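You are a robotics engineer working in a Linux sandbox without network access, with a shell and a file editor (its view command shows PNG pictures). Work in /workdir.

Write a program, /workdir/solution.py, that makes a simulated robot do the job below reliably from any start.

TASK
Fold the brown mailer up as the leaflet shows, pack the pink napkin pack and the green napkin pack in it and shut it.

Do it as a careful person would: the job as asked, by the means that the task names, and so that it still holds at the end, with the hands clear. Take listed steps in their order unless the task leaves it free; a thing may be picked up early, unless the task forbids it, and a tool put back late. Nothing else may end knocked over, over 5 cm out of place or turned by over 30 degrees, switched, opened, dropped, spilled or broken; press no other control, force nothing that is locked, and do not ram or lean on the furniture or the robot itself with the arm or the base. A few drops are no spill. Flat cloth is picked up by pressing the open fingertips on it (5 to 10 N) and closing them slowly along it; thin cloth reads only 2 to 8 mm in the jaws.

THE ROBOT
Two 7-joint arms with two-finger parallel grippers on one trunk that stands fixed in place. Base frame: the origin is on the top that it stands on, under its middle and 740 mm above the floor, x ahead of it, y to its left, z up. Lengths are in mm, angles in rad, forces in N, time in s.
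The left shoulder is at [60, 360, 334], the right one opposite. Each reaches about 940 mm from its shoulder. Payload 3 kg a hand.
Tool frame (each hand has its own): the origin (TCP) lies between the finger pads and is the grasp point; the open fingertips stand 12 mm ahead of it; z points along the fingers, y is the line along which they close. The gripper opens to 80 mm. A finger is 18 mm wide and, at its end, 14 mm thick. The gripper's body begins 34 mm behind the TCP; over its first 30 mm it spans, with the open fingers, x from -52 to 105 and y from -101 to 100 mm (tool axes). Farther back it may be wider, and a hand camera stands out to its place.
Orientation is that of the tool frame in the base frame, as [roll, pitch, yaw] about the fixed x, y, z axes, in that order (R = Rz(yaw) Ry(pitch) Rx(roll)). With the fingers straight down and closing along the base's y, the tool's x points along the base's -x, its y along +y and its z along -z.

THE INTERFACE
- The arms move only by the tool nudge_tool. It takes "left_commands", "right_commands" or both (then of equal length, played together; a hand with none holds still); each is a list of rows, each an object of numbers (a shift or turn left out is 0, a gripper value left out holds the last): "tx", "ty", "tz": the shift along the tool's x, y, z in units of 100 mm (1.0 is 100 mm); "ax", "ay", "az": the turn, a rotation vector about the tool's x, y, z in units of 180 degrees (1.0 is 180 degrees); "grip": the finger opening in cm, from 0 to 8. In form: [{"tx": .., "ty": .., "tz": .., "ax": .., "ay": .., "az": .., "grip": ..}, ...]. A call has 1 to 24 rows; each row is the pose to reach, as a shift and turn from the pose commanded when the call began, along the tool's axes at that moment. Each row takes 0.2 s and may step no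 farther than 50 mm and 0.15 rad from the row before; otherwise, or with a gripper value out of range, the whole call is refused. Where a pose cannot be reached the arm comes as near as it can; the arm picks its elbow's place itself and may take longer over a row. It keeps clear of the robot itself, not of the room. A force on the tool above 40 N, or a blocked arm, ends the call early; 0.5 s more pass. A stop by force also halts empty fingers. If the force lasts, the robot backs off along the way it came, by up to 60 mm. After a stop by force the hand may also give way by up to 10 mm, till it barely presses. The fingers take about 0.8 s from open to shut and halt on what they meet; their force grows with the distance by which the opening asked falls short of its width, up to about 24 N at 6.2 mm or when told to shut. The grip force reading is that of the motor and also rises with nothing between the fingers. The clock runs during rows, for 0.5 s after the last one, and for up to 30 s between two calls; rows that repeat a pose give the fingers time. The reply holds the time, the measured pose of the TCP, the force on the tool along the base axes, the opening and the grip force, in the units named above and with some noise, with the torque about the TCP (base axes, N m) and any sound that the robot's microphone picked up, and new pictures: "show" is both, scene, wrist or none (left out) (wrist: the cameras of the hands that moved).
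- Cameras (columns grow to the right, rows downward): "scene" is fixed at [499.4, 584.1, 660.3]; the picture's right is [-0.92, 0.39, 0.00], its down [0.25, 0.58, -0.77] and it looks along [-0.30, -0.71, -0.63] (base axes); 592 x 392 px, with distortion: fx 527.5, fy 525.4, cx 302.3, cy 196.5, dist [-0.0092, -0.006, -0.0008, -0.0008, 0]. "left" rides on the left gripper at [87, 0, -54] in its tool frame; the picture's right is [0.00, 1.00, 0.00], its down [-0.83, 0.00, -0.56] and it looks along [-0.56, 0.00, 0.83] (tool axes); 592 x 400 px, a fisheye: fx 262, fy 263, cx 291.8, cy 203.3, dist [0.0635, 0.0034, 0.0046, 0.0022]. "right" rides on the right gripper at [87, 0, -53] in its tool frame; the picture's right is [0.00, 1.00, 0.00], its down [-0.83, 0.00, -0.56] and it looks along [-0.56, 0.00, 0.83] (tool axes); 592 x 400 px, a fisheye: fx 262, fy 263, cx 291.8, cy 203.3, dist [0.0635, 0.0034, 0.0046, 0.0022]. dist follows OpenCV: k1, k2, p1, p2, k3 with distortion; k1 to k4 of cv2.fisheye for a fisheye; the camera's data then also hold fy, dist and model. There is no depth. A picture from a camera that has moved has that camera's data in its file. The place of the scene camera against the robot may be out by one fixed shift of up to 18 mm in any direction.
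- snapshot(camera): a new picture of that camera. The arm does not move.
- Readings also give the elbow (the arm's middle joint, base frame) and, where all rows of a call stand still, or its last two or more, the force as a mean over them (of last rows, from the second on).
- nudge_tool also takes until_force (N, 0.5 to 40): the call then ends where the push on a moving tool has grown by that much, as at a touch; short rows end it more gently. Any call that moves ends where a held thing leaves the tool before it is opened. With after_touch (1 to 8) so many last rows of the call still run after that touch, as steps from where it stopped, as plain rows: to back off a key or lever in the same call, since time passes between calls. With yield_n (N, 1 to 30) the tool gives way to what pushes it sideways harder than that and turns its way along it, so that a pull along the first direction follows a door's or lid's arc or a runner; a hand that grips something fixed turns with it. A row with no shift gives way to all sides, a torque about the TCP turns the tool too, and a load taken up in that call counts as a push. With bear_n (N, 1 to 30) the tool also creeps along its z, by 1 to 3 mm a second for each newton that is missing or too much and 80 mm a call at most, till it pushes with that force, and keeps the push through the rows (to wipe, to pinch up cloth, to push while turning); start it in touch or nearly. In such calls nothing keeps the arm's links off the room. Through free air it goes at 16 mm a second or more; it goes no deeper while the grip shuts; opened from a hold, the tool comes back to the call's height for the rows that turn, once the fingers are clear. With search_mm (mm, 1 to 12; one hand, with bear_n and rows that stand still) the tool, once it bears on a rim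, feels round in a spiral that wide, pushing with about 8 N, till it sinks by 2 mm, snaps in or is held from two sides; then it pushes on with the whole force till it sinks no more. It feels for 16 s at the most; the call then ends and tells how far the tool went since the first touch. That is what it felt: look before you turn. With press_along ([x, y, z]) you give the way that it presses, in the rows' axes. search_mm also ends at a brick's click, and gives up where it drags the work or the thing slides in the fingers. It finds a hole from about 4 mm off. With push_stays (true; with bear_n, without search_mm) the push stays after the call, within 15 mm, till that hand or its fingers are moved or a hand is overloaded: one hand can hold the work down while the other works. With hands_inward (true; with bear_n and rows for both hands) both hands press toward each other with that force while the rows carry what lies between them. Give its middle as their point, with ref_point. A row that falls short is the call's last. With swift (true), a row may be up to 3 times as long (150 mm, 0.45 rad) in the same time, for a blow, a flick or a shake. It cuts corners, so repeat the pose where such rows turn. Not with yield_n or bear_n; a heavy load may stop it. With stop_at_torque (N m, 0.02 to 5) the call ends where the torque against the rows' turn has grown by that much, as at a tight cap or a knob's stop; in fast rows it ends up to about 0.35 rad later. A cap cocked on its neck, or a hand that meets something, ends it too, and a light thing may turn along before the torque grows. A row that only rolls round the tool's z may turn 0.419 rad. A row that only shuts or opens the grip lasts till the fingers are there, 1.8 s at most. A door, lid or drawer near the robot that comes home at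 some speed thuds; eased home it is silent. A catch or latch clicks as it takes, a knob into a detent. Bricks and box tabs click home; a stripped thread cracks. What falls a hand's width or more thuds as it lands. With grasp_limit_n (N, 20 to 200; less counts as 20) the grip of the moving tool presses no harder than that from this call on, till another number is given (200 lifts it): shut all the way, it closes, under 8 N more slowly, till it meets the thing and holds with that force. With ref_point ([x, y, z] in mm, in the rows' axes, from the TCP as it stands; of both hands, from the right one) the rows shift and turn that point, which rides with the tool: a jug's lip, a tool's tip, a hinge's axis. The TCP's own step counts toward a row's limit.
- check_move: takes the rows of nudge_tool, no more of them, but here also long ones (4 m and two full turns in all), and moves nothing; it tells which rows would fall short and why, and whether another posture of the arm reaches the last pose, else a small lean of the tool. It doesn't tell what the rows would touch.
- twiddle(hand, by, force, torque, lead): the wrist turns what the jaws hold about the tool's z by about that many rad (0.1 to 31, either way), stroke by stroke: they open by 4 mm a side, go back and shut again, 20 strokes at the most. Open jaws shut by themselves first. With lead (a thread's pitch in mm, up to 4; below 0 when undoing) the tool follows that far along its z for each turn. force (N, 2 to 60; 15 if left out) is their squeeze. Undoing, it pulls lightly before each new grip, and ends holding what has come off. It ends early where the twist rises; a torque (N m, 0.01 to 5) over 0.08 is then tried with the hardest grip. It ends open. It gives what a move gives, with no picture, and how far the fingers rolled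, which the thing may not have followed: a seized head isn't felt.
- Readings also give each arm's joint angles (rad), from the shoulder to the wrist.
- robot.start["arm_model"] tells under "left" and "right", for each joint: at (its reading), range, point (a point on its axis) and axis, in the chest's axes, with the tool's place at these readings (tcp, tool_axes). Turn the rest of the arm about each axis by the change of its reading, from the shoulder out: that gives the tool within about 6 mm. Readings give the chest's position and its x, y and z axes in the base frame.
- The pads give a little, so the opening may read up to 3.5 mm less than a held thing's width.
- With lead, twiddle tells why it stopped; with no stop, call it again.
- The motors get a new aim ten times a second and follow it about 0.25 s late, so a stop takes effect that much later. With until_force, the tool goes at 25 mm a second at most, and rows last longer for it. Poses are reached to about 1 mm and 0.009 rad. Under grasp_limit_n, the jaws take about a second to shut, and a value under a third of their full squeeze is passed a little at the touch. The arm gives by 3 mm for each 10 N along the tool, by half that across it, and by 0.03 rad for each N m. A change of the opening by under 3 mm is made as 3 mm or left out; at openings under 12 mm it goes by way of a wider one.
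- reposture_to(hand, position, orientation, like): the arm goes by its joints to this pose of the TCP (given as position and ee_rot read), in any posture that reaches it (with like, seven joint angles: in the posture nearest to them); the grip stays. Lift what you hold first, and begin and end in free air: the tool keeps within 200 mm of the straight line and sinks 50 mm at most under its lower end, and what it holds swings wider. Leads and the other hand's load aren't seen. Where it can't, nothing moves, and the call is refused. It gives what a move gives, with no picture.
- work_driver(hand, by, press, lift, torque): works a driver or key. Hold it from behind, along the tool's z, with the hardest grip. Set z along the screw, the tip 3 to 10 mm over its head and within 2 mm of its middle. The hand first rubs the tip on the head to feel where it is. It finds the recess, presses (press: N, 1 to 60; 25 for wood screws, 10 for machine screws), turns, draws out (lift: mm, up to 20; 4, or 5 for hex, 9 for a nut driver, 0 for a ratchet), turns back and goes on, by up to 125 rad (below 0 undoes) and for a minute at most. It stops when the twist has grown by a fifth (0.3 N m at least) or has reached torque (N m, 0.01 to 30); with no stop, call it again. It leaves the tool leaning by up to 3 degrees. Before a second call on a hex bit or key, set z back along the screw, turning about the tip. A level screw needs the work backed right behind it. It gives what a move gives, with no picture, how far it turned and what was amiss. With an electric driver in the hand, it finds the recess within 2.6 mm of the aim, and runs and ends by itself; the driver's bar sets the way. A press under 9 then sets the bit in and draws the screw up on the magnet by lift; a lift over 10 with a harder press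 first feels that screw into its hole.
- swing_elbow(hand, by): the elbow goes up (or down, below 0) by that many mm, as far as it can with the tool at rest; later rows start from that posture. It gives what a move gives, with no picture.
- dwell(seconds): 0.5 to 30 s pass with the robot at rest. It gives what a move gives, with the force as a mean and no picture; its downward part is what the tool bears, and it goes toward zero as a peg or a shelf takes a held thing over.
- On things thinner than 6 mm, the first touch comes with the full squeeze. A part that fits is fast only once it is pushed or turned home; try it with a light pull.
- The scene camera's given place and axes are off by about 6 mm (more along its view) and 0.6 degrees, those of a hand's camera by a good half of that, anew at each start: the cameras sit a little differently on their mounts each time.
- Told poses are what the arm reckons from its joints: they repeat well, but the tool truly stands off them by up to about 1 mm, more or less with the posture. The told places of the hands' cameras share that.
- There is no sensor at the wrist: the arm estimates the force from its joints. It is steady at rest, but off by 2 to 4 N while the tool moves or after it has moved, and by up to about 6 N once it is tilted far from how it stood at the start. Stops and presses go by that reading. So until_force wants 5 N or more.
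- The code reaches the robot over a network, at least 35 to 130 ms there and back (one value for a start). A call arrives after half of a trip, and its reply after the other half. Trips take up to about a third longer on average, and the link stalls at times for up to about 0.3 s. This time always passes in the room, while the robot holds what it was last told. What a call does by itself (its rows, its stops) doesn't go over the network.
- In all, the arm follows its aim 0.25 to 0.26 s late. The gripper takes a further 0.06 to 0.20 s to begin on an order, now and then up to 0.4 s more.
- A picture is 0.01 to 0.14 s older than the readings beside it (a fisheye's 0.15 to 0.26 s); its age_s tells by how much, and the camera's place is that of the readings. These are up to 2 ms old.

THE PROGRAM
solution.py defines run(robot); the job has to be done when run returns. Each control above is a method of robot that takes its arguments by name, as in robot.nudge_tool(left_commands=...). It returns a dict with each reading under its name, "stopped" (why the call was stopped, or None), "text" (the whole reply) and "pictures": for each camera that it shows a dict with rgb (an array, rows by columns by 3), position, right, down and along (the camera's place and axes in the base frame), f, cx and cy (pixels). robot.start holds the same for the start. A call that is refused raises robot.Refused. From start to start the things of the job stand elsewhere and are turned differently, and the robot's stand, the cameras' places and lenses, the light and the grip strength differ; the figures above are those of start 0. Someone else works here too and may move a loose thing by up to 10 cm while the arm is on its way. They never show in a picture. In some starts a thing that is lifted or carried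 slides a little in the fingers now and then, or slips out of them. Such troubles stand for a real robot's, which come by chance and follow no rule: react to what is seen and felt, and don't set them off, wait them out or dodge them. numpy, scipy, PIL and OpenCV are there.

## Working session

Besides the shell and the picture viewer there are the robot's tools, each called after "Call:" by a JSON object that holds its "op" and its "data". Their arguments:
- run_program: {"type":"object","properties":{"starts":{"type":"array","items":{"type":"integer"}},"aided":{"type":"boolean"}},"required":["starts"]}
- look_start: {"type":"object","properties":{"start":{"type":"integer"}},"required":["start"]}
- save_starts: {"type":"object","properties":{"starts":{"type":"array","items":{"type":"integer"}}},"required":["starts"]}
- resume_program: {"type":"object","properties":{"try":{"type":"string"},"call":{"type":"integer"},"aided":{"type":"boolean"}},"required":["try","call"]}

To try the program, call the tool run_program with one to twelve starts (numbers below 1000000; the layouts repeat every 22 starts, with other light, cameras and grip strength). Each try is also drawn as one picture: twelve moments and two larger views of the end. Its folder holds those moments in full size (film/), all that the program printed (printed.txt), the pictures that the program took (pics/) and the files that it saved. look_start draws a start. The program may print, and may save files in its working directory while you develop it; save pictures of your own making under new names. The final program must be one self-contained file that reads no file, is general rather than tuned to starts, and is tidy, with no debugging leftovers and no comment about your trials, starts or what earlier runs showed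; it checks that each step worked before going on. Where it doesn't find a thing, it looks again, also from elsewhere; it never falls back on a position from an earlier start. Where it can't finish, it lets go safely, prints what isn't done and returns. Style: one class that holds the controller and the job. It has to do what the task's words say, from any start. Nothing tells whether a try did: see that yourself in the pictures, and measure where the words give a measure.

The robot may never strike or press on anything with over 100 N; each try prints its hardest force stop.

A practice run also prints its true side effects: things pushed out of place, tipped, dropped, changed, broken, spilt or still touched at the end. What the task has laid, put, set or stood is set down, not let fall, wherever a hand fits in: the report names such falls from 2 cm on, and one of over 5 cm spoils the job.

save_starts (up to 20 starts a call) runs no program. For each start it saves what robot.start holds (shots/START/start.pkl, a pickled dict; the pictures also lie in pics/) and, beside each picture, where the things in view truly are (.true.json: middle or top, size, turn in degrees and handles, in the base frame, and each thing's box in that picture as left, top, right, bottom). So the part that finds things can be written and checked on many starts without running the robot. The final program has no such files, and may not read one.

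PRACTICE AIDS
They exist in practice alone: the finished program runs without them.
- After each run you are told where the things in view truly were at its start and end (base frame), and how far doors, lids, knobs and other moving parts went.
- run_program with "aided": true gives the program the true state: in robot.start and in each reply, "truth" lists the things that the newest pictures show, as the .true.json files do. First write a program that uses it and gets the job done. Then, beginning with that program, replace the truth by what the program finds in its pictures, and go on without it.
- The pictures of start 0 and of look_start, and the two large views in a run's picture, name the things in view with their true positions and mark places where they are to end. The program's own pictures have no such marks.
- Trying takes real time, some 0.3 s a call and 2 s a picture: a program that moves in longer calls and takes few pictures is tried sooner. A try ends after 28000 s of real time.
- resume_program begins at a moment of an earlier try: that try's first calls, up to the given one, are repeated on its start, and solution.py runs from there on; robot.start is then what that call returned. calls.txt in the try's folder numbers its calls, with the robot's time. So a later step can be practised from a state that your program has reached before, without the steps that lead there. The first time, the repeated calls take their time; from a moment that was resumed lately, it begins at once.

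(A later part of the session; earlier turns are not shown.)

```bash
cd /workdir/dev; cat parts/6_job.py
```

```text
    # ---------------------------------------------------------------- placing the mailer

    def places(self, step, turns):
        """Places all over the table, and how far each is from where the mailer lies."""
        places = grid(range(-40, 700, step), range(-600, 601, step * 4 // 3), turns) + (0, 0, self.place[2])
        places = np.vstack([self.place, places[self.on_table(places) > 10]])
        return places, effort(places, self.place)

    def haul_holds(self):
        return [(hand, self.wall_hold(x, 0, camera)) for hand in HANDS for x in (-42, 42) for camera in (-1, 1)]

    def handiness(self, places):
        """The clearance with which a hand can take hold of the front wall at these places."""
        frames = lying(places)[:, None]
        return np.max([self.solo_sweep(hand, frames @ [hold[0][0][0], hold[2][-1][0]], frames)[0]
                       for hand, hold in self.haul_holds()], (0, 2))

    def stations(self, tasks, turns):
        """Clearances, places and tasks, best first: roomy for the arms, and near to where the mailer lies."""
        checks = ((1500, lambda task, places: self.room(places) + 10),
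                  (300, lambda task, places: self.plan(lying(places), self.sketch(task))[0]),
                  (40, lambda task, places: self.plan(lying(places), task)[0]),
                  (10, lambda task, places: self.handiness(places) + 5))
        places, way = self.places(15, turns)
        cost = (way + self.remoteness(places)) / 100 + 5 * (way > 0)
        gaps = np.minimum([self.jut(lying(places), task) for task in tasks], AMPLE)
        passed = np.zeros(gaps.shape, int)
        passed[:, 0] = 2
        haste = 1.0  # the longer the search, the more it favours what is nearly checked
        while gaps.max() > 0:
            haste += 0.06
            score = np.where(gaps > 0, gaps - cost + haste * passed, -999)
            which, index = np.unravel_index(score.argmax(), score.shape)
            if passed[which, index] == len(checks):
                yield gaps[which, index], places[index], tasks[which]
                gaps[which, effort(places, places[index]) < 35] = 0
                continue
            count, check = checks[passed[which, index]]
            chunk = np.flatnonzero((passed[which] == passed[which, index]) & (gaps[which] > 0))
            chunk = chunk[np.argsort(-score[which, chunk])[:count]]
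            gaps[which, chunk] = np.minimum(gaps[which, chunk], check(tasks[which], places[chunk]))
            passed[which, chunk] += 1

    def haul_plan(self, start, goal):
        """The best way to slide the mailer from start to goal by its front wall, with one grip."""
        share = np.linspace(0, 1, 17)[:, None]
        routes = []
        turn = wrap(goal[2] - start[2])
        for swing in {turn, turn - 360 * np.sign(turn) * (abs(turn) > 110)}:
            straight = start + share * np.append(goal[:2] - start[:2], swing)
            routes += [straight + np.sin(np.pi * share) ** 0.7 * (*bow, 0)
                       for bow in grid((0, -50, 50, 110, 170), (0, -90, 90, -180, 180))]
        routes = np.array(routes)
        room = self.room(routes)
        room = (room - np.minimum(room[:, [0, -1]].min(1, keepdims=True) - 15, 0)).min(1) + 5
        length = np.linalg.norm(np.diff(routes, axis=1), axis=-1).sum(1)
        keep = np.argsort(length / 60 - np.minimum(room, AMPLE))[:16]
        keep = keep[room[keep] > 0]
        frames, best = lying(routes[keep]), (-999,)
        for hand, hold in self.haul_holds() * bool(len(keep)):
            above, held = hold[0][0][0], hold[2][-1][0]
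            paths = np.concatenate([frames[:, :1] @ above, frames @ held, frames[:, -1:] @ above], 1)
            least, first, _ = self.solo_sweep(hand, paths, frames[:, [0, *range(len(share)), -1]])
            gap = np.minimum(least, np.minimum(room[keep, None], AMPLE) + AMPLE / 2)
            score = gap - length[keep, None] / 60 - np.abs(SWIVELS)
            route, swivel = np.unravel_index(score.argmax(), score.shape)
            if gap[route, swivel] > 0 and score[route, swivel] > best[0]:
                best = (score[route, swivel], hand, hold, first[route, swivel], routes[keep[route]])
        return best[1:]

    def hauls(self, goal):
        """One haul that brings the mailer to goal, or two; none if there is no such way."""
        direct = self.haul_plan(self.place, goal)
        if direct:
            return [direct]
        places, way = self.places(45, range(-180, 180, 45))
        places = places[np.argsort(np.maximum(way, effort(places, goal)) + self.remoteness(places) / 2)[:300]]
        places = places[self.room(places) > AMPLE / 2][:60]
        for midway in places[self.handiness(places) > AMPLE][:20:2] if len(places) else ():
            first = self.haul_plan(self.place, midway)
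            second = first and self.haul_plan(midway, goal)
            if second:
                return [first, second]
        return []

    def check_wall(self, hand):
        self.grip(hand, 0)
        if not 0.6 < self.opening(hand) < 12:
            raise Setback("the card is not between the fingers")

    def take_hold(self, hand, hold, joints):
        above, down, close = hold[:3]
        self.travel(hand, joints)
        self.glance(hand)
        self.move(hand, above + down, step=25)
        self.move(hand, close, step=2)
        if close[-1][1] == 0:
            self.check_wall(hand)

    def leave_hold(self, hand, hold):
        above, down, close = hold[:3]
        self.move(hand, shifted(close, z=1, gap=close[0][1]) + close[:1] + down[1:], step=3)
        self.move(hand, down[:1] + above, step=20)

    def haul(self, goal):
        """Slide the mailer to goal by its front wall, if there is a way."""
        hauls = self.hauls(goal)
        for hand, hold, joints, route in hauls:
            self.rest(OTHER[hand])
            self.take_hold(hand, hold, joints)
            self.move(hand, [(frame @ hold[2][-1][0], 0) for frame in lying(route)], step=16, turn=4.5, frame=EYE)
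            self.place = route[-1]
            self.leave_hold(hand, hold)
        return bool(hauls)

    def drag(self, shift):
        """Slide the flat blank by about this shift; the fingertips slip for up to half of their way."""
        frame, length = lying(self.place), np.linalg.norm(shift)
        way = frame[:2, :2].T @ unit(shift) * min(1.5 * length + 5, 140)
        starts = grid((0, -40, 40), (0, 50, 110), [0]) - (*0.3 * way, 0)
        starts = starts[self.on_table(carry(frame, starts + (*way, 0))) > 25]
        hand, (above, near, down, end, away) = self.alone(
            [self.drag_stroke(start[:2], way, camera) for start in starts for camera in (-1, 1)])
        self.glance(hand)
        self.move(hand, above + near, step=25)
        self.move(hand, down, step=1.5)
        eased = (self.measured(hand) - self.aim[hand])[2, 3] - 1.5
        self.place = self.place + (*(0.6 * frame[:2, :2] @ way), 0)
        self.move(hand, shifted(down, z=eased) + shifted(end, z=eased), step=5)
        self.move(hand, away, step=25)
        return True

    def prepare(self, tasks):
        """Bring the mailer to where one of the tasks can be done; gives that task and the choices for it."""
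        flat, wanted = self.angles["front wall"] < 68, AMPLE / 2
        for _ in range(12 if flat else 4):
            gap, choices, task = max(((*self.plan(lying(self.place)[None], task), task) for task in tasks),
                                     key=lambda plan: plan[0][0])
            if gap[0] > wanted:
                return task, choices
            for gap, place, task in itertools.islice(self.stations(tasks, [0] if flat else range(-180, 180, 15)), 6):
                wanted = min(AMPLE / 2, gap / 3)
                if np.array_equal(place, self.place):
                    return task, self.plan(lying(place)[None], task)[1]
                if self.drag((place - self.place)[:2]) if flat else self.haul(place):
                    break
            else:
                break
            self.find_mailer()
        raise Setback("there is no place where the arms can do the next step")

    @contextmanager
    def steadied(self, tasks):
        """While one hand holds the mailer, gives the other hand, its side, and its strokes with their postures."""
        task, ((hold, joints), *works) = self.prepare(tasks)
        holder = OTHER[task.hand]
        self.rest(task.hand)
        self.take_hold(holder, hold, joints)
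        self.move(holder, hold[3], step=2)
        yield task.hand, task.side, works
        self.rest(task.hand)
        self.leave_hold(holder, hold)

    # ---------------------------------------------------------------- folding

    def alone(self, ways, frame=None, hands=HANDS, **angles):
        """Take the hand that suits a stroke best to its start; gives the hand and the way."""
        mailer = EYE if self.place is None else lying(self.place)
        change = EYE if frame is None else np.linalg.inv(mailer) @ frame
        ways = [[[(change @ aim, gap) for aim, gap in leg] for leg in way] for way in ways]
        now, self.angles = self.angles, {**self.angles, **angles}
        plans = [(*self.plan(mailer[None], Task(hand, [ways])), hand) for hand in hands]
        self.angles = now
        gap, choices, hand = max(plans, key=lambda plan: plan[0][0] - 5 * self.resting(plan[2]))
        if gap[0] < 0:
            raise Setback("no arm reaches the place")
        self.rest(OTHER[hand])
        self.travel(hand, choices[1][1])
        return hand, choices[1][0]

    def unfolded(self, name, least):
        """The sides on which a panel is not yet folded so far."""
        return [side for side in SIDES if self.angles[f"{side} {name}"] < least]

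    def fold(self, hand, work, angles, step):
        """Push a panel past its place and hold it there, so that it springs back to these angles."""
        (above, start, push, away), joints = work
        self.travel(hand, joints)
        self.move(hand, above + start, step=15)
        self.angles.update(angles)
        self.move(hand, push, step=step, turn=6)
        self.wait(4)
        self.move(hand, away, step=18)

    def raise_front(self):
        strokes = [[self.wall_stroke((68, -59), (0, -1), 58.5, (-13, 143), -1)]]
        holds = [self.press_stroke(-95, 20, (0, camera)) for camera in (1, -1)]
        with self.steadied(self.tasks(SIDES, strokes, holds, [(68, -117, -JUT), (-95, 20, 30)])) as (hand, _, works):
            self.fold(hand, *works, {"front wall": 82}, 10)

    def raise_back(self):
        strokes = [[self.wall_stroke((-45, 59), (0, 1), 225, (-10, 140), camera) for camera in (1, -1)],
                   [self.overfold_stroke(camera) for camera in (1, -1)]]
        holds = [self.press_stroke(-195, 0, (-1, 0))]
        points = [(-45, 275, -JUT), (-195, -47, 3), (-195, 47, 3), (0, 59, 5)]
        with self.steadied(self.tasks(SIDES, strokes, holds, points)) as (hand, _, works):
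            for work in works:
                self.fold(hand, work, {"back wall": 84, "lid": 5, "left back ear": -20, "right back ear": -20}, 10)

    def fold_ear(self):
        name, ways, holds = "front ear", [self.front_ear_stroke()], [self.wall_hold(-70, 22)]
        if not self.unfolded(name, EAR_SET):
            name, ways = "back ear", [self.swing_stroke(94.8, 28, 150, 27, gap) for gap in (80, 30)]
            holds += [self.wall_hold(-70, 0), self.wall_hold(-70, 35, 1)]
        with self.steadied(self.tasks(self.unfolded(name, EAR_SET), [ways], holds, BACKED)) as (hand, side, works):
            self.fold(hand, *works, {f"{side} {name}": 88}, 8)

    def fold_side(self):
        """Lift a side flap off the table or, if one is lifted, roll it."""
        holds = [self.wall_hold(-70, *hold) for hold in ((22, -1), (11, -1), (0, 1), (22, 1))]
        sides = self.unfolded("outer wall", 80)
        lifted = [side for side in sides if side not in self.unfolded("outer wall", 28)]
        if lifted:
            with self.steadied(self.tasks(lifted, [[self.roll_stroke()]], holds, BACKED + [(98, -8, 5)])) as (hand, side, works):
                return self.roll(hand, side, *works[0])
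        strokes = [[self.wall_stroke((98.2, -8), (1, 0), 121, (-8, 70), 1)]]
        with self.steadied(self.tasks(sides, strokes, holds, BACKED + [(98, -8, 5), (210, -8, -JUT)])) as (hand, side, works):
            self.fold(hand, *works, {f"{side} outer wall": 40}, 10)

    def roll(self, hand, side, stroke, joints):
        above, under, lift, fold, down, squeeze, lock, loose, away = stroke
        self.travel(hand, joints)
        self.move(hand, above + under, step=12)
        self.angles.update({f"{side} {name}": 90 for name in SIDE_PANELS if name != "wing"})
        self.angles.update({"front wall": 89, "back wall": 89})
        self.move(hand, lift, step=9)
        self.move(hand, fold, step=5)
        self.move(hand, down, step=4)
        heard = self.move(hand, squeeze, step=1.2, turn=2)
        for _ in range(3):
            heard += self.move(hand, lock, step=1.6)
            if heard.count("click") >= 2:
                break
        self.move(hand, loose, step=5)
        self.move(hand, away, step=20)

    def fold_wing(self):
        ways = [self.swing_stroke(86, 112, 156, 10, gap) for gap in (80, 60)]
        holds = [self.wall_hold(*hold) for hold in LID_HOLDS]
        with self.steadied(self.tasks(self.unfolded("wing", WING_SET), [ways], holds, INLAND)) as (hand, side, works):
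            self.fold(hand, *works, {f"{side} wing": 92}, 8)

    def kink_tuck(self):
        ways = [self.kink_stroke(camera) for camera in (1, -1)]
        holds = [self.wall_hold(*hold) for hold in LID_HOLDS]
        with self.steadied(self.tasks(SIDES, [ways], holds, INLAND)) as (hand, _, [(stroke, joints)]):
            above, down, hold, kink, away = stroke
            self.travel(hand, joints)
            self.move(hand, above + down, step=15)
            self.move(hand, hold, step=2)
            self.check_wall(hand)
            self.angles.update(tuck=22, lid=1.5)
            self.move(hand, kink, step=5, turn=3)
            self.wait(4)
            self.move(hand, away, step=5, turn=4)

    def fold_tuck(self):
        ways = [self.tuck_stroke(camera) for camera in (1, -1)]
        hand, (above, start, fold, away) = self.alone(ways, tuck=100)
        self.glance(hand)
        self.move(hand, above + start, step=10)
        self.angles.update(tuck=62, lid=2)
        self.move(hand, fold[:4], step=3, turn=4)
        self.move(hand, fold[4:], step=4, turn=4)
        self.wait(4)
        self.move(hand, away, step=10, turn=6)

    def shut_lid(self):
        """Carry the lid round, unless it is nearly shut already, and press it home."""
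        ways = [self.lid_stroke(camera) for camera in (1, -1)]
        if self.angles["lid"] > 65:
            ways = [[way[-1], way[-2][:1], [], [], [], *way[-2:]] for way in ways]
        hand, (above, start, mount, ride, loose, shut, away) = self.alone(ways, lid=90, tuck=90)
        self.glance(hand)
        self.move(hand, above + start, step=8)
        self.angles.update(lid=90, tuck=89)
        self.move(hand, mount, step=4)
        self.move(hand, ride, step=4, turn=2)
        self.move(hand, loose + shut, step=3)
        self.wait(4)
        self.shut = (self.measured(hand) - self.aim[hand])[2, 3] < 4
        self.move(hand, away, step=10)

    # ---------------------------------------------------------------- packing

    def pick(self, hand, colour, stroke, joints):
        """Take up a pack; gives its pose in the tool's frame."""
        above, near, down = stroke
        self.rest(OTHER[hand])
        self.travel(hand, joints)
        self.move(hand, above, frame=lying(self.packs[colour]))
        planned, place = self.packs[colour], self.match_pack([self.shoot(hand)], colour)
        if place is None:
            raise Setback(f"the {colour} pack is not where it was")
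        place[2] = planned[2] + wrap(2 * (place[2] - planned[2])) / 2
        self.packs[colour], frame = place, lying(place)
        if (np.abs(place - planned) > (15, 15, 12)).any():
            raise Setback(f"the {colour} pack has been moved")
        self.move(hand, above + near, step=20, frame=frame)
        self.move(hand, down, step=5, frame=frame, until_force=15)
        self.grip(hand, 0)
        self.carried, self.grasp = colour, (hand, stroke)
        self.check_load(hand)
        self.move(hand, shifted(down, z=90, gap=0), step=15, frame=frame, laden=True)
        self.check_load(hand)
        return np.linalg.inv(down[0][0])

    def check_load(self, hand):
        if abs(self.opening(hand) - PACK[1]) > 9:
            raise Setback(f"the {self.carried} pack is not in the hand")

    def remoteness(self, places):
        """How far places lie from the stretch of the table where the mailer is folded."""
        return np.linalg.norm(places[..., :2] - (self.table[self.table[:, 0].argmax(), 2] - 100, 0), axis=-1)

    def parking(self, hand, colour, stroke):
        """The worth of the best free spot for a pack, the spot, and the first posture there."""
        spots = grid(range(120, 640, 20), range(-760, 761, 20), [0])
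        mailer = carry(lying(self.place), np.vstack(list(self.outlines(self.angles).values()))) * (1, 1, 0)
        reach = np.linalg.norm(spots - self.as_right(hand, pose(SHOULDER))[:3, 3], axis=1)
        spots = spots[np.min([
            reach - 300, 760 - reach, self.on_table(spots) - 48, self.clutter_gap(spots[:, None], 75),
            self.box_gap(spots[:, None], 85, self.pack_boxes(colour) + ARM_FEET + POST),
            np.linalg.norm(spots[:, None] - mailer, axis=-1).min(1) - 110], 0) > 0]
        worth = np.minimum(self.remoteness(spots), 540) - np.linalg.norm(spots[:, :2] - self.packs[colour][:2], axis=1) / 20
        for index in np.argsort(-worth)[::2]:
            places = spots[index] + grid([0], [0], range(0, 360, 30))
            least, first, _ = self.solo_sweep(hand, lying(places)[:, None] @ self.landmarks(stroke),
                                              np.tile(lying(self.place), (len(places), 1, 1, 1)))
            inside = self.on_table(carry(lying(places), self.pack_rings(EYE)[0, 0])).min(1, keepdims=True)
            least = np.minimum(least, inside + 10)
            score = np.minimum(least, 1.5 * AMPLE) - 2 * np.abs(SWIVELS) - 2 * np.abs(first[..., 6] + 0.8)
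            best = np.unravel_index(score.argmax(), score.shape)
            if least[best] > AMPLE:
                return worth[index], places[best[0]], first[best]
        return -999, None, None

    def park_plan(self, colour, least=-99):
        """The best way to take a pack to a spot that is worth so much at least, or None."""
        plans = [(-999, None)]
        for hand in HANDS:
            ease, stroke, joints = self.grasp_plan(hand, colour, GRASPS)
            if stroke:
                worth, *spot = self.parking(hand, colour, stroke)
                plans += [(worth + 3 * ease, (hand, stroke, joints, spot))] * bool(worth > least)
        return max(plans, key=lambda plan: plan[0])[1]

    def aside(self, colour):
        """Whether a pack lies as far out of the mailer's way as it needs to, or as it can."""
        remoteness = self.remoteness(self.packs[colour])
        return remoteness > 440 or not self.park_plan(colour, remoteness + 40)

    def set_down(self, hand, stroke, spot, joints):
        above, near, down = stroke
        self.travel(hand, joints)
        self.check_load(hand)
        self.move(hand, shifted(above, gap=0) + shifted(near, gap=0), step=15, frame=lying(spot), laden=True)
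        self.move(hand, shifted(down, z=1, gap=0), step=5, frame=lying(spot))
        self.packs[self.carried], self.carried = spot, None
        self.move(hand, shifted(down, z=1.5) * 5, frame=lying(spot))
        self.move(hand, above, step=20, frame=lying(spot))

    def park(self, colour):
        """Lay a pack out of the mailer's way, where it is easy to take up again."""
        plan = self.park_plan(colour)
        if not plan:
            raise Setback(f"no arm can take up the {colour} pack")
        hand, stroke, joints, spot = plan
        self.pick(hand, colour, stroke, joints)
        self.set_down(hand, stroke, *spot)
        place = self.match_pack([self.shoot(hand)], colour)
        if place is None:
            raise Setback(f"the {colour} pack does not lie where it was laid")
        self.packs[colour] = place

    def stow(self, colour):
        """Lay a pack in the mailer, beside the other one."""
        grasps = {hand: self.grasp_plan(hand, colour, GRASPS[:1]) for hand in HANDS}
        easiest = max(grasp[0] for grasp in grasps.values())
        if easiest == -999:
            return self.park(colour)
        other = next(iter(self.packed.values()), (-30, 0))
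        x, height = -30 * np.sign(other[0]), 21 + 3 * (abs(other[0]) < 23)
        (hand, *_), (_, (_, joints)) = self.prepare([Task(hand, [[self.stow_stroke(x)]], (), INLAND)
                                                     for hand in HANDS if grasps[hand][0] > easiest - 12])
        held = self.pick(hand, colour, *grasps[hand][1:])
        self.travel(hand, joints)
        self.check_load(hand)
        corners = self.pack_rings(self.match_load(hand, held))
        above, over, down, snug, loose, away = self.stow_stroke(x, -corners[..., 0].min(), corners[..., 2].max() - 12, height)
        self.glance(hand)
        self.move(hand, above + over, step=8, laden=True)
        self.move(hand, down, step=5, until_force=15)
        self.move(hand, snug, step=2)
        self.packs[colour], self.carried = self.place.copy(), None
        self.move(hand, loose * 4)
        self.move(hand, away, step=15)
        self.find_pack(colour, self.place[:2])

    # ---------------------------------------------------------------- the job

    def rolled(self):
        return sum(self.angles[f"{side} outer wall"] > 80 for side in SIDES)

    def let_go(self):
        """Free both hands and take them up and away."""
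        for hand in HANDS:
            try:
                if self.carried and hand == self.grasp[0] and abs(self.opening(hand) - PACK[1]) < 9:
                    stroke = self.grasp[1]
                    self.rise(hand, max(0, 120 - self.aim[hand][2, 3]))
                    self.set_down(hand, stroke, *self.parking(hand, self.carried, stroke)[1:])
                elif self.aim[hand][2, 3] < 240:
                    back = [(self.aim[hand] @ pose((0, 0, -1)), min(80, self.opening(hand) + 24))]
                    self.move(hand, back * 4 + [(back[0][0] @ pose((0, 0, -45)), None)], step=10, frame=EYE)
                    self.rise(hand, np.clip(170 - self.aim[hand][2, 3], 20, 100))
            except (Setback, self.robot.Refused) as setback:
                print(f"While letting go: {setback}.")
        self.carried = None

    def until(self, done, what, action, colour=None, attempts=4):
        """Repeat an action until the pictures show that it has worked."""
        for _ in range(attempts):
            if done():
                return
            try:
                action(colour) if colour else action()
            except (Setback, self.robot.Refused) as setback:
                print(f"Setback ({what}): {setback}.")
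                near = min((self.aim[hand][:3, 3] for hand in HANDS), key=lambda point: point[2] + 999 * (point[2] > 335))[:2]
                self.let_go()
                if colour:
                    self.find_pack(colour, near)
            else:
                if colour and not self.rolled():
                    continue
            self.find_mailer()
        if not done():
            raise Setback(f"{what} did not work")

    def run(self):
        def folded(name, least):
            return lambda: min(angle for panel, angle in self.angles.items() if panel.endswith(name)) > least

        self.survey()
        for colour in sorted(self.packs, key=lambda colour: -self.remoteness(self.packs[colour])):
            self.until(lambda: self.aside(colour), f"laying the {colour} pack aside", self.park, colour)
        self.until(folded("front wall", 68), "raising the front wall", self.raise_front)
        self.until(folded("back wall", 62), "raising the back wall", self.raise_back)
        self.until(folded("ear", EAR_SET), "folding the ears", self.fold_ear, attempts=9)
        self.until(folded("outer wall", 80), "rolling the side walls", self.fold_side, attempts=9)
        for colour in COLOURS:
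            self.until(lambda: colour in self.packed, f"packing the {colour} pack", self.stow, colour, 6)
        self.until(folded("wing", WING_SET), "folding the lid's wings", self.fold_wing, attempts=5)
        self.until(folded("tuck", 14), "creasing the tuck", self.kink_tuck)
        self.until(folded("tuck", 50), "folding the tuck", self.fold_tuck)
        self.until(lambda: self.shut and folded("lid", 85)(), "shutting the lid", self.shut_lid)
        self.rest(*HANDS)
```

```bash
cd /workdir/dev; cat parts/4_see.py
```

```text
    # ---------------------------------------------------------------- seeing

    def shoot(self, hand):
        self.wait(0.5)
        return self.develop(hand, self.call("snapshot", camera=hand)["pictures"][hand])

    def develop(self, hand, picture):
        """A picture with its camera's pose and with the kind of each pixel, told by its colour."""
        frame = np.eye(4)
        frame[:3] = np.column_stack([picture[key] for key in ("right", "down", "along", "position")])
        rgb = picture["rgb"].astype(np.float32)
        shot = {**picture, "hand": hand, "frame": frame, "rgb": rgb}
        smooth = cv2.GaussianBlur(rgb, (0, 0), 0.8) + 2
        tint = np.log(smooth[..., [0, 2]] / smooth[..., [1]])
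        if hand not in self.table_tints:
            near = self.sample(tint, self.project(shot, grid(range(0, 280, 10), range(-700, 701, 10), [0])))
            blueness = near[:, 1] - near[:, 0]
            self.table_tints[hand] = np.median(near[blueness > np.percentile(blueness, 90) - 0.1], 0)
        tint -= self.table_tints[hand]
        shot["kind"] = np.argmin([np.linalg.norm(tint - own, axis=-1) for own in TINTS], 0).astype(np.uint8) + 1
        shot["kind"][smooth.max(-1) < 30] = UNSEEN
        return shot

    def project(self, shot, points, mount=None):
        """The pixels at which a hand's fisheye camera shows points (..., 3)."""
        frame = shot["frame"] @ (self.mounts[shot["hand"]] if mount is None else mount)
        local = (points - frame[:3, 3]) @ frame[:3, :3]
        off = np.hypot(local[..., 0], local[..., 1]) + 1e-9
        angle = np.arctan2(off, local[..., 2])
        scale = angle * np.polyval([*shot["dist"][3::-1], 1], angle ** 2) / off
        return local[..., :2] * scale[..., None] * (shot["f"], shot["fy"]) + (shot["cx"], shot["cy"])

    @staticmethod
    def sample(image, pixels):
        """An image's values at pixels (..., 2): blended if they are floats, and 0 outside of it."""
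        order = int(image.dtype.kind == "f")
        layers = [map_coordinates(layer, np.moveaxis(pixels[..., ::-1], -1, 0), order=order)
                  for layer in np.moveaxis(np.atleast_3d(image), -1, 0)]
        return np.stack(layers, -1) if image.ndim == 3 else layers[0]

    @staticmethod
    def rings(outline, thickness):
        """Points round the lower and the upper face of a flat thing."""
        corners = np.array([*outline, outline[0]], float)
        way = np.append(0, np.linalg.norm(np.diff(corners, axis=0), axis=1).cumsum())
        steps = np.sort(np.append(way[:-1], np.linspace(0, way[-1], 65 - len(way))[:-1] + 1))
        ring = [np.interp(steps, way, values) for values in corners.T]
        return np.array([np.column_stack([*ring, np.full(len(steps), z)]) for z in (0, thickness)])

    def mailer_rings(self, place, angles):
        frames = self.panel_frames(angles)
        return carry(lying(place) @ np.array([[frames[name]] for name in PANELS]), self.blank_rings)

    @staticmethod
    def silhouette(shot, rings):
        """The pixels that flat things (n, 2 faces, k, 2) cover."""
        mask = np.zeros(shot["kind"].shape, np.uint8)
        for faces in np.round(np.clip(rings, -2000, 2000) * 16).astype(np.int32):
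            for face in (*faces, np.vstack([faces[0, :1], faces[1]])):
                cv2.fillPoly(mask, [face], 1, shift=4)
        return mask

    def edge_matches(self, shot, rings, kinds, reach):
        """Which points of the rings lie on the silhouette's edge, where it is seen, and its normals."""
        inner, outer = kinds
        along = np.roll(rings, -1, -2) - np.roll(rings, 1, -2)
        normals = unit(along[..., ::-1] * (1, -1) + 1e-9)
        normals *= np.sign((normals * (rings - rings.mean(-2, keepdims=True))).sum((-1, -2), keepdims=True))
        points, normals = rings.reshape(-1, 2), normals.reshape(-1, 2)
        mask = self.silhouette(shot, rings)
        index = np.flatnonzero(self.sample(mask, points + 1.3 * normals) + self.sample(mask, points + 4 * normals) == 0)
        steps = np.arange(-reach - 2, reach + 2.1, 0.5)
        kind = self.sample(shot["kind"], points[index, None] + steps[:, None] * normals[index, None])
        edges = np.isin(kind[:, :-8], inner) & np.isin(kind[:, 8:], outer)
        nearest = np.where(edges, np.abs(steps[4:-4]), 99).argmin(1)
        edges &= np.abs(np.arange(edges.shape[1]) - nearest[:, None]) < 8
        seen = edges.sum(1) > 1
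        index, edges = index[seen], edges[seen]
        points, normals = points[index], normals[index]
        points = points + normals * (edges @ steps[4:-4] / edges.sum(1))[:, None]
        colours = self.sample(shot["rgb"], points[:, None] + np.linspace(-2, 2, 9)[:, None] * normals[:, None])
        change = colours[:, :1] - colours[:, -1:]
        change -= change.mean(-1, keepdims=True)
        share = ((colours - colours[:, -1:]) * change).sum(-1) / ((change ** 2).sum(-1) + 1e-6)
        return index, points + normals * (np.clip(share, 0, 1).sum(1, keepdims=True) / 2 - 2.25), normals

    def fit(self, shots, kinds, drawn, guess, spread, reaches=(12, 6, 3)):
        """The values, near guess, for which the silhouette drawn(values, shot) meets the edges seen."""
        def misfit(values):
            errors = [((drawn(values, shot).reshape(-1, 2)[index] - points) * normals).sum(-1) + FRINGE
                      for shot, (index, points, normals) in zip(shots, matches)]
            return np.concatenate([*errors, 2 * (values - guess) / spread])

        values = guess = np.array(guess, float)
        for reach in reaches:
            matches = [self.edge_matches(shot, drawn(values, shot), kinds, reach) for shot in shots]
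            values = least_squares(misfit, values, loss="cauchy", f_scale=reach / 4, x_scale=spread, max_nfev=6).x
        self.debug = (matches, misfit(values), values)
        return values

    def mismatch(self, shot, rings, kinds):
        """The share of a silhouette in which the picture belies it."""
        mask = self.silhouette(shot, self.project(shot, rings))
        inner, outer = (np.isin(shot["kind"], kind) for kind in kinds)
        blobs = cv2.connectedComponents(inner.astype(np.uint8))[1]
        inner &= np.isin(blobs, blobs[inner & (mask > 0)])
        disc = np.ones((5, 5), np.uint8)
        wrong = (outer & (cv2.erode(mask, disc) > 0)) | (inner & (cv2.dilate(mask, disc) == 0))
        return (wrong.sum() + 1) / (inner[mask > 0].sum() + 1)

    def search_mailer(self, shots, middle, angles):
        """The place near middle at which the mailer's silhouette covers the card seen best."""
        def best_of(places):
            at = carry(lying(places), points)
            return places[np.argmax(sum(self.sample(image, self.project(shot, at)).sum(1)
                                        for image, shot in zip(worth, shots)))]

        points = np.vstack(list(self.outlines(angles, 70).values()))
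        worth = [cv2.blur(cv2.dilate((shot["kind"] == BROWN) - np.isin(shot["kind"], ROOM).astype(np.float32),
                                     np.ones((7, 7))), (9, 9)) for shot in shots]
        wide, narrow = range(-260, 261, 20), range(-15, 16, 5)
        places = [best_of(best_of(grid(wide, wide, [yaw]) + (*middle, 0)) + grid(narrow, narrow, (-4, 0, 4)))
                  for yaw in range(-180, 180, 12)]
        return min(places, key=lambda place: sum(
            self.mismatch(shot, self.mailer_rings(place, angles), (BROWN, ROOM)) for shot in shots))

    def calibrate(self, shots):
        """Find the flat blank, and how the cameras sit on the hands."""
        def mount(values, hand):
            own = values[3:].reshape(2, 6)[HANDS.index(hand)]
            return pose(own[:3], own[3:])

        flat = self.mailer_rings((0, 0, 0), self.angles)
        values = self.fit(
            shots, (BROWN, ROOM), lambda values, shot: self.project(
                shot, carry(lying(values[:3]), flat), mount(values, shot["hand"])),
            [*self.place] + [0] * 12, [50, 50, 20] + [4, 4, 4, 0.4, 0.4, 0.4] * 2, (12, 6, 3, 3))
        self.place, self.mounts = values[:3], {hand: mount(values, hand) for hand in HANDS}

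    def map_table(self, shots):
        """Find the table's edges, and what else stands on it."""
        def seen_as(*kinds):
            return np.isin(views, kinds).any(0)

        def opened(mask, size):
            return cv2.morphologyEx(mask.astype(np.uint8), cv2.MORPH_OPEN, np.ones((size // CELL | 1,) * 2, np.uint8))

        views = np.array([self.sample(shot["kind"], self.project(shot, MAP)) for shot in shots])
        count, blobs, stats, _ = cv2.connectedComponentsWithStats(opened(seen_as(TABLE) & ~seen_as(FLOOR), 14))
        top = np.isin(blobs, [blob for blob in range(1, count) if stats[blob, cv2.CC_STAT_AREA] * CELL ** 2 > 12000])
        if not top.any():
            raise Setback("the table is not to be seen")
        corners = cv2.boxPoints(cv2.minAreaRect(MAP[top][:, :2].astype(np.float32))).astype(float)
        normals = unit(corners + np.roll(corners, 1, 0) - 2 * corners.mean(0))
        self.table = np.column_stack([normals, (normals * corners).sum(1)])
        flat = carry(np.linalg.inv(lying(self.place)), MAP)[..., :2]
        blank = np.zeros((600, 600), np.uint8)
        for *_, outline in PANELS.values():
            cv2.fillPoly(blank, [np.int32(outline) + 300], 1)
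        known = seen_as(TABLE, PINK, GREEN) | (self.sample(blank, flat + 300) > 0)
        known |= (self.box_gap(MAP[:, :, None], 0, POST + ARM_FEET) < 15) | (self.on_table(MAP) < 0)
        unknown = opened(~known, 70)
        self.clutter = CELL * (cv2.distanceTransform(1 - unknown, cv2.DIST_L2, 5).clip(0, 999)
                               - cv2.distanceTransform(unknown, cv2.DIST_L2, 5))

    def match_mailer(self, shots):
        """Fit the mailer's place and folds to pictures; gives how badly they match."""
        def badness(place, angles):
            return np.mean([self.mismatch(shot, self.mailer_rings(place, angles), (BROWN, ROOM)) for shot in shots])

        def refined(place, angles):
            names = [name for name in PANELS if abs(angles[name]) > 3 or name in moved]
            values = self.fit(shots, (BROWN, ROOM), lambda values, shot: self.project(shot, self.mailer_rings(
                values[:3], {**angles, **dict(zip(names, values[3:]))})),
                [*place] + [angles[name] for name in names], [30, 30, 10] + [8 if name in moved else 2 for name in names])
            place, angles = values[:3], {**angles, **dict(zip(names, values[3:]))}
            return badness(place, angles), place, angles

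        def refolded(place, angles):
            for name in moved * 2:
                angles = min(({**angles, name: angle} for angle in (angles[name], *range(0, 100, 12))),
                             key=lambda trial: badness(place, trial) + abs(trial[name] - self.angles[name]) / 3e4)
            return refined(place, angles)

        moved = [name for name in PANELS if abs(self.angles[name] - self.seen_angles[name]) > 0.01]
        found = [refined(self.place, self.angles)]
        if found[0][0] > GOOD_MATCH:
            found.append(refolded(*found[0][1:]))
        for angles in [self.angles] + [self.seen_angles] * bool(moved):
            if min(entry[0] for entry in found) > GOOD_MATCH:
                found.append(refined(self.search_mailer(shots, self.place[:2], angles), angles))
                found.append(refolded(*found[-1][1:]))
        return min(found, key=lambda entry: entry[0])

    def pack_rings(self, frame):
        return carry(frame, self.rings(grid((-1, 1), (-1, 1))[[0, 1, 3, 2]] * PACK[:2] / 2, PACK[2]))[None]

    def match_pack(self, shots, colour):
        """The place of a pack that lies flat in the pictures, or None."""
        kind = PINK + COLOURS.index(colour)
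        cells = MAP[::2, ::2] + (0, 0, 12)
        found = []
        for shot in shots:
            mask = (self.sample(shot["kind"], self.project(shot, cells)) == kind) & (self.on_table(cells) > -30)
            mask = cv2.morphologyEx(mask.astype(np.uint8), cv2.MORPH_CLOSE, np.ones((5, 5), np.uint8))
            for contour in cv2.findContours(mask, cv2.RETR_EXTERNAL, cv2.CHAIN_APPROX_SIMPLE)[0]:
                middle, size, yaw = cv2.minAreaRect(cells[contour[:, 0, 1], contour[:, 0, 0], :2].astype(np.float32))
                odd = np.abs(np.sort(size)[::-1] - PACK[:2]).sum()
                if odd < 45:
                    found.append((odd, [*middle, yaw + 90 * (size[0] < size[1])], shot))
        if not found:
            return None
        _, place, shot = min(found, key=lambda entry: entry[0])
        return self.fit([shot], ((kind, WHITE), (*ROOM, BROWN)), lambda values, shot: self.project(
            shot, self.pack_rings(lying(values))), place, (10, 10, 10), (8, 4, 3))

    def match_load(self, hand, held):
        """How the pack sits in the hand; held is how it was taken."""
        def slid(values):
            return pose((values[0], 0, values[1]), (0, values[2], 0)) @ held

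        shot = self.shoot(hand)
        kinds = (PINK + COLOURS.index(self.carried), WHITE), (*ROOM, BROWN)
        tcp = self.measured(hand)
        guess = min(grid(range(-18, 19, 6), (0, 6), range(-12, 37, 8)), key=lambda values: np.abs(values).sum() / 2e3
                    + self.mismatch(shot, self.pack_rings(tcp @ slid(values)), (kinds[0][0], kinds[1])))
        return slid(self.fit([shot], kinds, lambda values, shot: self.project(
            shot, self.pack_rings(tcp @ slid(values))), guess, (5, 3, 5)))

    # ---------------------------------------------------------------- looking

    def view(self, target, bearings, tilt, away, frame=EYE, hands=HANDS):
        """A picture of a point, from the first of these bearings that an arm reaches with ease."""
        ways = [self.view_stroke(target, bearing, tilt, away) for bearing in bearings]
        return self.shoot(self.alone(ways, frame, hands)[0])

    def tour(self, *stops):
        """Pictures of the whole table from both hands; each stop is written for the right hand."""
        return [self.view((x, y * sign), [bearing * sign + turn for turn in (0, -20, 20)], tilt, away, hands=[hand])
                for hand, sign in SIDES.items() for (x, y), bearing, tilt, away in stops]

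    def survey(self):
        for hand in HANDS:
            self.rise(hand, max(0, TALLEST + 72 - self.aim[hand][2, 3]))
        self.rest(*HANDS)
        for _ in range(3):
            shots = self.tour(*OVERVIEWS, ((190, 0), -50, 30, 520), ((190, 0), 50, 30, 520))
            close = shots[1:4] + shots[5:]
            self.place = self.search_mailer(close[1::2], (150, 0), self.angles)
            self.calibrate(close)
            rings = self.mailer_rings(self.place, self.angles)
            if max(self.mismatch(shot, rings, (BROWN, ROOM)) for shot in close) < FAIR_MATCH:
                break
        else:
            raise Setback("the flat mailer is not to be seen")
        self.map_table(shots)
        for colour in COLOURS:
            self.packs[colour] = self.match_pack(shots, colour)
            if self.packs[colour] is None:
                del self.packs[colour]
                self.find_pack(colour)

    def find_mailer(self):
        """Look where the mailer lies now, and how far its creases have folded."""
        frame, shots = lying(self.place), []
        target, tilt = ((0, 30), 30) if self.angles["back wall"] > 10 else ((0, 60), 20)
        for turn in (0, -50, 50):
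            shots.append(self.view(target, np.add((-90, -70, -110, -50, -130, -20, -160), turn), tilt, 470, frame))
            if self.angles["tuck"] > 10:
                shots.append(self.view((0, 10), (-10, -170, 20, 160, -35, -145), 45, 480, frame))
            badness, place, angles = self.match_mailer(shots)
            if badness < (FAIR_MATCH if turn else GOOD_MATCH):
                self.place, self.angles, self.seen_angles = place, angles, dict(angles)
                return
            shots = shots[-2:]
        raise Setback("the mailer does not look as it should")

    def find_pack(self, colour, near=None):
        """Look for a pack near a point first, then all over the table, and note where it lies."""
        looks = [lambda: self.tour(*OVERVIEWS), lambda: self.tour(((190, -300), 20, 25, 500), ((190, 0), 0, 25, 500))]
        if near is not None:
            looks.insert(0, lambda: [self.view(near, range(-180, 180, 45), 15, 400)])
        for look in looks:
            try:
                place = self.match_pack(look(), colour)
            except Setback:
                continue
            if place is not None:
                return self.note_pack(colour, place)
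        raise Setback(f"the {colour} pack is not to be seen")

    def note_pack(self, colour, place):
        own = carry(np.linalg.inv(lying(self.place)), np.array([(*place[:2], 0)]))[0, :2]
        self.packs.pop(colour, None)
        if self.rolled() == 2 and (np.abs(own) < (75, 45)).all():
            self.packed[colour] = own
        else:
            self.packs[colour] = place

    def glance(self, hand):
        """Make sure that the mailer still lies where it was seen."""
        shot = self.shoot(hand)
        rings = self.mailer_rings((0, 0, 0), self.angles)
        place = self.fit([shot], (BROWN, ROOM), lambda values, shot: self.project(shot, carry(lying(values), rings)),
                         self.place, (8, 8, 3), (24, 12, 6))
        before, after = (self.mismatch(shot, carry(lying(at), rings), (BROWN, ROOM)) for at in (self.place, place))
        self.debug = (place, before, after)
        moved = before > 3 * FAIR_MATCH or (before > after + GOOD_MATCH and effort(place, self.place) > 8)
        if moved and not (self.doubted is not None and effort(self.doubted, self.place) < 5):
            self.doubted = self.place
            raise Setback("the mailer is not where it was")
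```

```bash
cd /workdir; cat dev/dbg.py | head -120; cat dev/x8.py; cat dev/mk.sh; ls runs/048_start44
```

```text
import re, pickle, glob, time, copy, sys, traceback
np.set_printoptions(precision=1, suppress=True, linewidth=200)
TNAME={n:'brown mailer '+n.replace('tuck','tuck flap').replace('wing','lid wing') for n in PANELS if n!='base'}
def short(n): return ''.join(w[0] for w in n.split())+('d' if n=='lid' else '')
class Dev(MailerJob):
    VERB=0; GUARD=True; SNAP=False
    def snap(s):
        if s.SNAP: s.note(s.robot.snapshot(camera='scene')); s.n+=1
    def __init__(s,robot):
        super().__init__(robot); s.mock=type(robot).__name__=='Mock'; s.truth={}; s.log=[]; s.note(robot.start); s.n=0; s.saved=[]
        if s.mock:
            for h in HANDS: T=np.eye(4); T[:3,3],T[:3,:3]=robot.cmd[h]; s.aim[h]=T
            if getattr(robot,'state',None): s.__dict__.update(robot.state)
        elif robot.start['time_s']>0:
            import base64,zlib
            s.__dict__.update(pickle.loads(zlib.decompress(base64.b64decode(STATE)))); s.note(robot.start); print('state at',s.n,[round(distance(s.aim[h],s.measured(h))[0]) for h in HANDS])
    def mark(s,tag=None):
        if tag: print('== %s: call %d t%.0f cpu%.0f'%(tag,s.n,s.reading['time_s'],time.process_time()))
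        c=s.__dict__.pop('_c',None)
        if c is None or c[0] is not s.clutter: c=[s.clutter,np.clip(s.clutter,-400,400).astype(np.int16)]
        d=copy.deepcopy({k:v for k,v in s.__dict__.items() if k not in('robot','reading','log','mock','saved','clutter','debug','blank_rings','boxes','boxes_for','VERB','GUARD','SNAP')}); d['clutter']=c[1]; s._c=c
        if s.mock:
            if tag: s.robot.dump('/workdir/dev/ck/%s.pkl'%tag.split()[0],d)
            return
        s.log.append(dict(state=d,reading={k:v for k,v in s.reading.items() if k not in('pictures','arm_model','text','truth')}))
    def flush(s):
        if not s.mock: pickle.dump(s.log,open('state.pkl','wb')); pickle.dump(s.saved,open('shots.pkl','wb'))
    def note(s,r):
        for t in r.get('truth') or []: s.truth[t['name']]=t
    def call(s,control,**a):
        r=super().call(control,**a); s.note(r); s.n+=1
        for l in (r.get('text') or '').split('\n'):
            if l and not re.match(r'(left|right)(_| joints allow)|chest|time_s|stops so far|taken|heard|stopped in row|truth|picture',l): print('   TEXT',s.n,l[:200])
        return r
    def true_place(s): m=s.truth['brown mailer']; return np.array([*m['centre'][:2],m['yaw']],float)
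    def true_pack(s,c): m=s.truth.get(c+' napkin pack'); return m and np.array([*m['centre'][:2],m['yaw']],float)
    def true_angles(s): return {n:s.truth[t]['now'] for n,t in TNAME.items() if t in s.truth}
    def off(s,place=None):
        place=s.place if place is None else place; p=s.true_place(); return np.append(lying(place)[:2,:2].T@(p-place)[:2],wrap(p[2]-place[2]))
    def rep(s,tag,h=None):
        if s.place is None: return
        o='%d %s'%(s.n,tag); M=lying(s.place)
        if 'brown mailer' in s.truth:
            A=s.true_angles(); ch={n:v for n,v in A.items() if abs(v-getattr(s,'shown',{}).get(n,0))>1.4}; s.shown={**getattr(s,'shown',{}),**ch}
            o+=' M%+.0f%+.0f%+.0f'%tuple(s.off())+(' tilt%d'%s.truth['brown mailer']['tilt'] if s.truth['brown mailer']['tilt'] else '')+' '+' '.join('%s=%.0f'%(short(n),v) for n,v in ch.items())
        if h: o+=' |%s F%.0f,%.0f,%.0f w%.1f'%(h[0],*(M[:3,:3].T@s.reading[h+'_contact_force']),s.opening(h)); e=distance(s.aim[h],s.measured(h)); o+=' e%.0f'%e[0] if e[0]>1.5 else ''
        if s.mock and s.VERB>1: o+=' '+str(s.robot.touched()).replace("'",'')
        print(o)
    def move(s,hand,leg,*a,**k):
        f=sys._getframe(1); tag=[n for n,v in f.f_locals.items() if v is leg]; tag=tag[0] if tag else f.f_code.co_name
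        try: r=super().move(hand,leg,*a,**k)
        finally:
            s.snap(); s.mark()
            if s.VERB: s.rep(tag,hand)
        if r: print('   heard',r)
        return r
    def opening(s,h): w=super().opening(h); return max(w,1) if s.mock else w
    def wait(s,t): super().wait(t); s.mark()
    def take_posture(s,hand,joints,like=None):
        super().take_posture(hand,joints,like); s.snap(); s.SNAP and s.rep('posture',hand); s.mark(); e=np.abs(s.joints(hand)-joints).max()
        if e>.15: print('   posture',hand,'off %.2f'%e,like is not None)
    def hauls(s,goal):
        r=super().hauls(goal)
        for hand,_,q,route in r: print('haul',hand,route[0],route[8],route[-1])
        if not r: print('no haul to',goal)
        return r
    def drag(s,shift): print('drag',shift); return super().drag(shift)
    def prepare(s,tasks):
        t0=time.process_time(); t,c=super().prepare(tasks); print('prepared',t.hand,'side',t.side,s.place,'hold',[i for i,h in enumerate(t.holds) if h is c[0][0]],'cpu%.0f'%(time.process_time()-t0),'gap %.0f'%s.plan(lying(s.place)[None],t)[0][0]); return t,c
    def pick(s,hand,colour,stroke,joints): print('pick',hand,colour,s.packs[colour],joints,'lean %.0f'%np.degrees(np.arccos(-stroke[0][0][0][2,2]))); return super().pick(hand,colour,stroke,joints)
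    def set_down(s,hand,stroke,spot,joints): print('set down',spot); return super().set_down(hand,stroke,spot,joints)
    def until(s,done,what,*a,**k):
        s.mark(what); super().until(done,what,*a,**k)
class Guarded(Dev):
    def shoot(s,hand):
        shot=super().shoot(hand); f=sys._getframe(1); tags=[]
        while f and len(tags)<4:
            if f.f_code.co_name[0]!='<' and f.f_code.co_name not in tags: tags.append(f.f_code.co_name)
            f=f.f_back
        pic={k:v for k,v in shot.items() if k not in('kind','rgb','frame')}; pic['png']=cv2.imencode('.png',shot['rgb'].astype(np.uint8))[1]
        s.mark(); s.saved.append(dict(tags=tags,n=s.n,hand=hand,pic=pic,state=s.log[-1]['state'],tool=s.measured(hand),joints={k:s.joints(k) for k in HANDS})); return shot
    def check(s,tag):
        if 'brown mailer' not in s.truth: print(tag,s.place,' '.join('%s=%.0f'%(short(n),v) for n,v in s.angles.items() if abs(v)>2)); return
        e=s.off(); A=s.true_angles(); d={n:s.angles[n]-v for n,v in A.items()}
        bad=np.hypot(*e[:2])>3 or abs(e[2])>1.5 or max(map(abs,d.values()))>8
        print('%d %s %s err'%(s.n,tag,s.place),e,' '.join('%s=%.0f%+.0f'%(short(n),A[n],v) for n,v in d.items() if abs(v)>2.5),'BAD'*int(bad))
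        if bad and s.GUARD: s.place=s.true_place(); s.angles.update(A); s.seen_angles=dict(s.angles)
    def survey(s):
        if s.place is not None: return
        super().survey(); s.check('survey'); print('table',s.table.round(3).tolist()); s.mark()
    def match_mailer(s,shots):
        r=super().match_mailer(shots); s.bad=getattr(s,'bad',[])+[round(float(r[0]),3)]; return r
    def find_mailer(s):
        s.bad=[]
        try: super().find_mailer()
        except Setback as e:
            if not(s.GUARD and s.truth): raise
            print('FIND FAILED',e)
        s.check('find%s'%s.bad); s.mark()
    def match_pack(s,shots,colour):
        p=super().match_pack(shots,colour); t=s.true_pack(colour)
        if p is None or t is None: print('  %d pack'%s.n,colour,p,t); return p
        e=p-t; e[2]=wrap(2*e[2])/2; print('  %d pack'%s.n,colour,p,'err',e,'z',s.truth[colour+' napkin pack']['centre'][2],'tilt',s.truth[colour+' napkin pack'].get('tilt')); return p
    def match_load(s,hand,held):
        r=super().match_load(hand,held); t=s.truth.get(s.carried+' napkin pack'); c=carry(r,np.array([[0,0,8.]]))[0]
        print('  %d load'%s.n,c,'taken',carry(held,np.array([[0,0,8.]]))[0],'turn %.0f'%distance(r,held)[1],'true',t and (carry(np.linalg.inv(s.measured(hand)),np.array([t['centre']]))[0],t.get('tilt'))); return r
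    def glance(s,hand):
        try: super().glance(hand)
        finally: r=s.debug; print('  %d glance'%s.n,r[0]-s.place,'%.3f %.3f'%r[1:],'true',s.true_place()-s.place if s.truth else '')
class Blind(Dev):
    TAB={0:(396,-736),3:(298,-446),8:(298,-444),13:(395,-640),14:(347,-793),15:(394,-742),17:(444,-640),5:(396,-640),19:(646,-443),20:(640,-846)}
    def shoot(s,hand): return None
    def glance(s,hand): pass
    def survey(s):
        if s.place is not None: return
        for hand in HANDS: s.rise(hand, max(0, TALLEST + 72 - s.aim[hand][2, 3]))
        s.rest(*HANDS)
        if not getattr(s,'NOTOUR',0): s.tour(*OVERVIEWS, ((190, 0), -50, 30, 520), ((190, 0), 50, 30, 520))
def run(robot):
    Dev.GUARD=False; drive(robot,lambda j:j.run())
#!/bin/bash
cd /workdir/dev; cat parts/*.py dbg.py $1 > ../solution.py
python3 - $2 $3 >> ../solution.py <<'P'
import sys,pickle,glob,base64,zlib
st=None
if len(sys.argv)>2:
    L=pickle.load(open(glob.glob('/workdir/runs/%s/state.pkl'%(sys.argv[1] if '_' in sys.argv[1] else sys.argv[1]+'_*'))[0],'rb')); st=[r['state'] for r in L if r['state']['n']==int(sys.argv[2])][-1]
print('STATE=%r'%(st and base64.b64encode(zlib.compress(pickle.dumps(st)))))
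P
calls.txt
film
film.png
log.txt
pics
printed.txt
shots.pkl
solution.py
state.pkl
```

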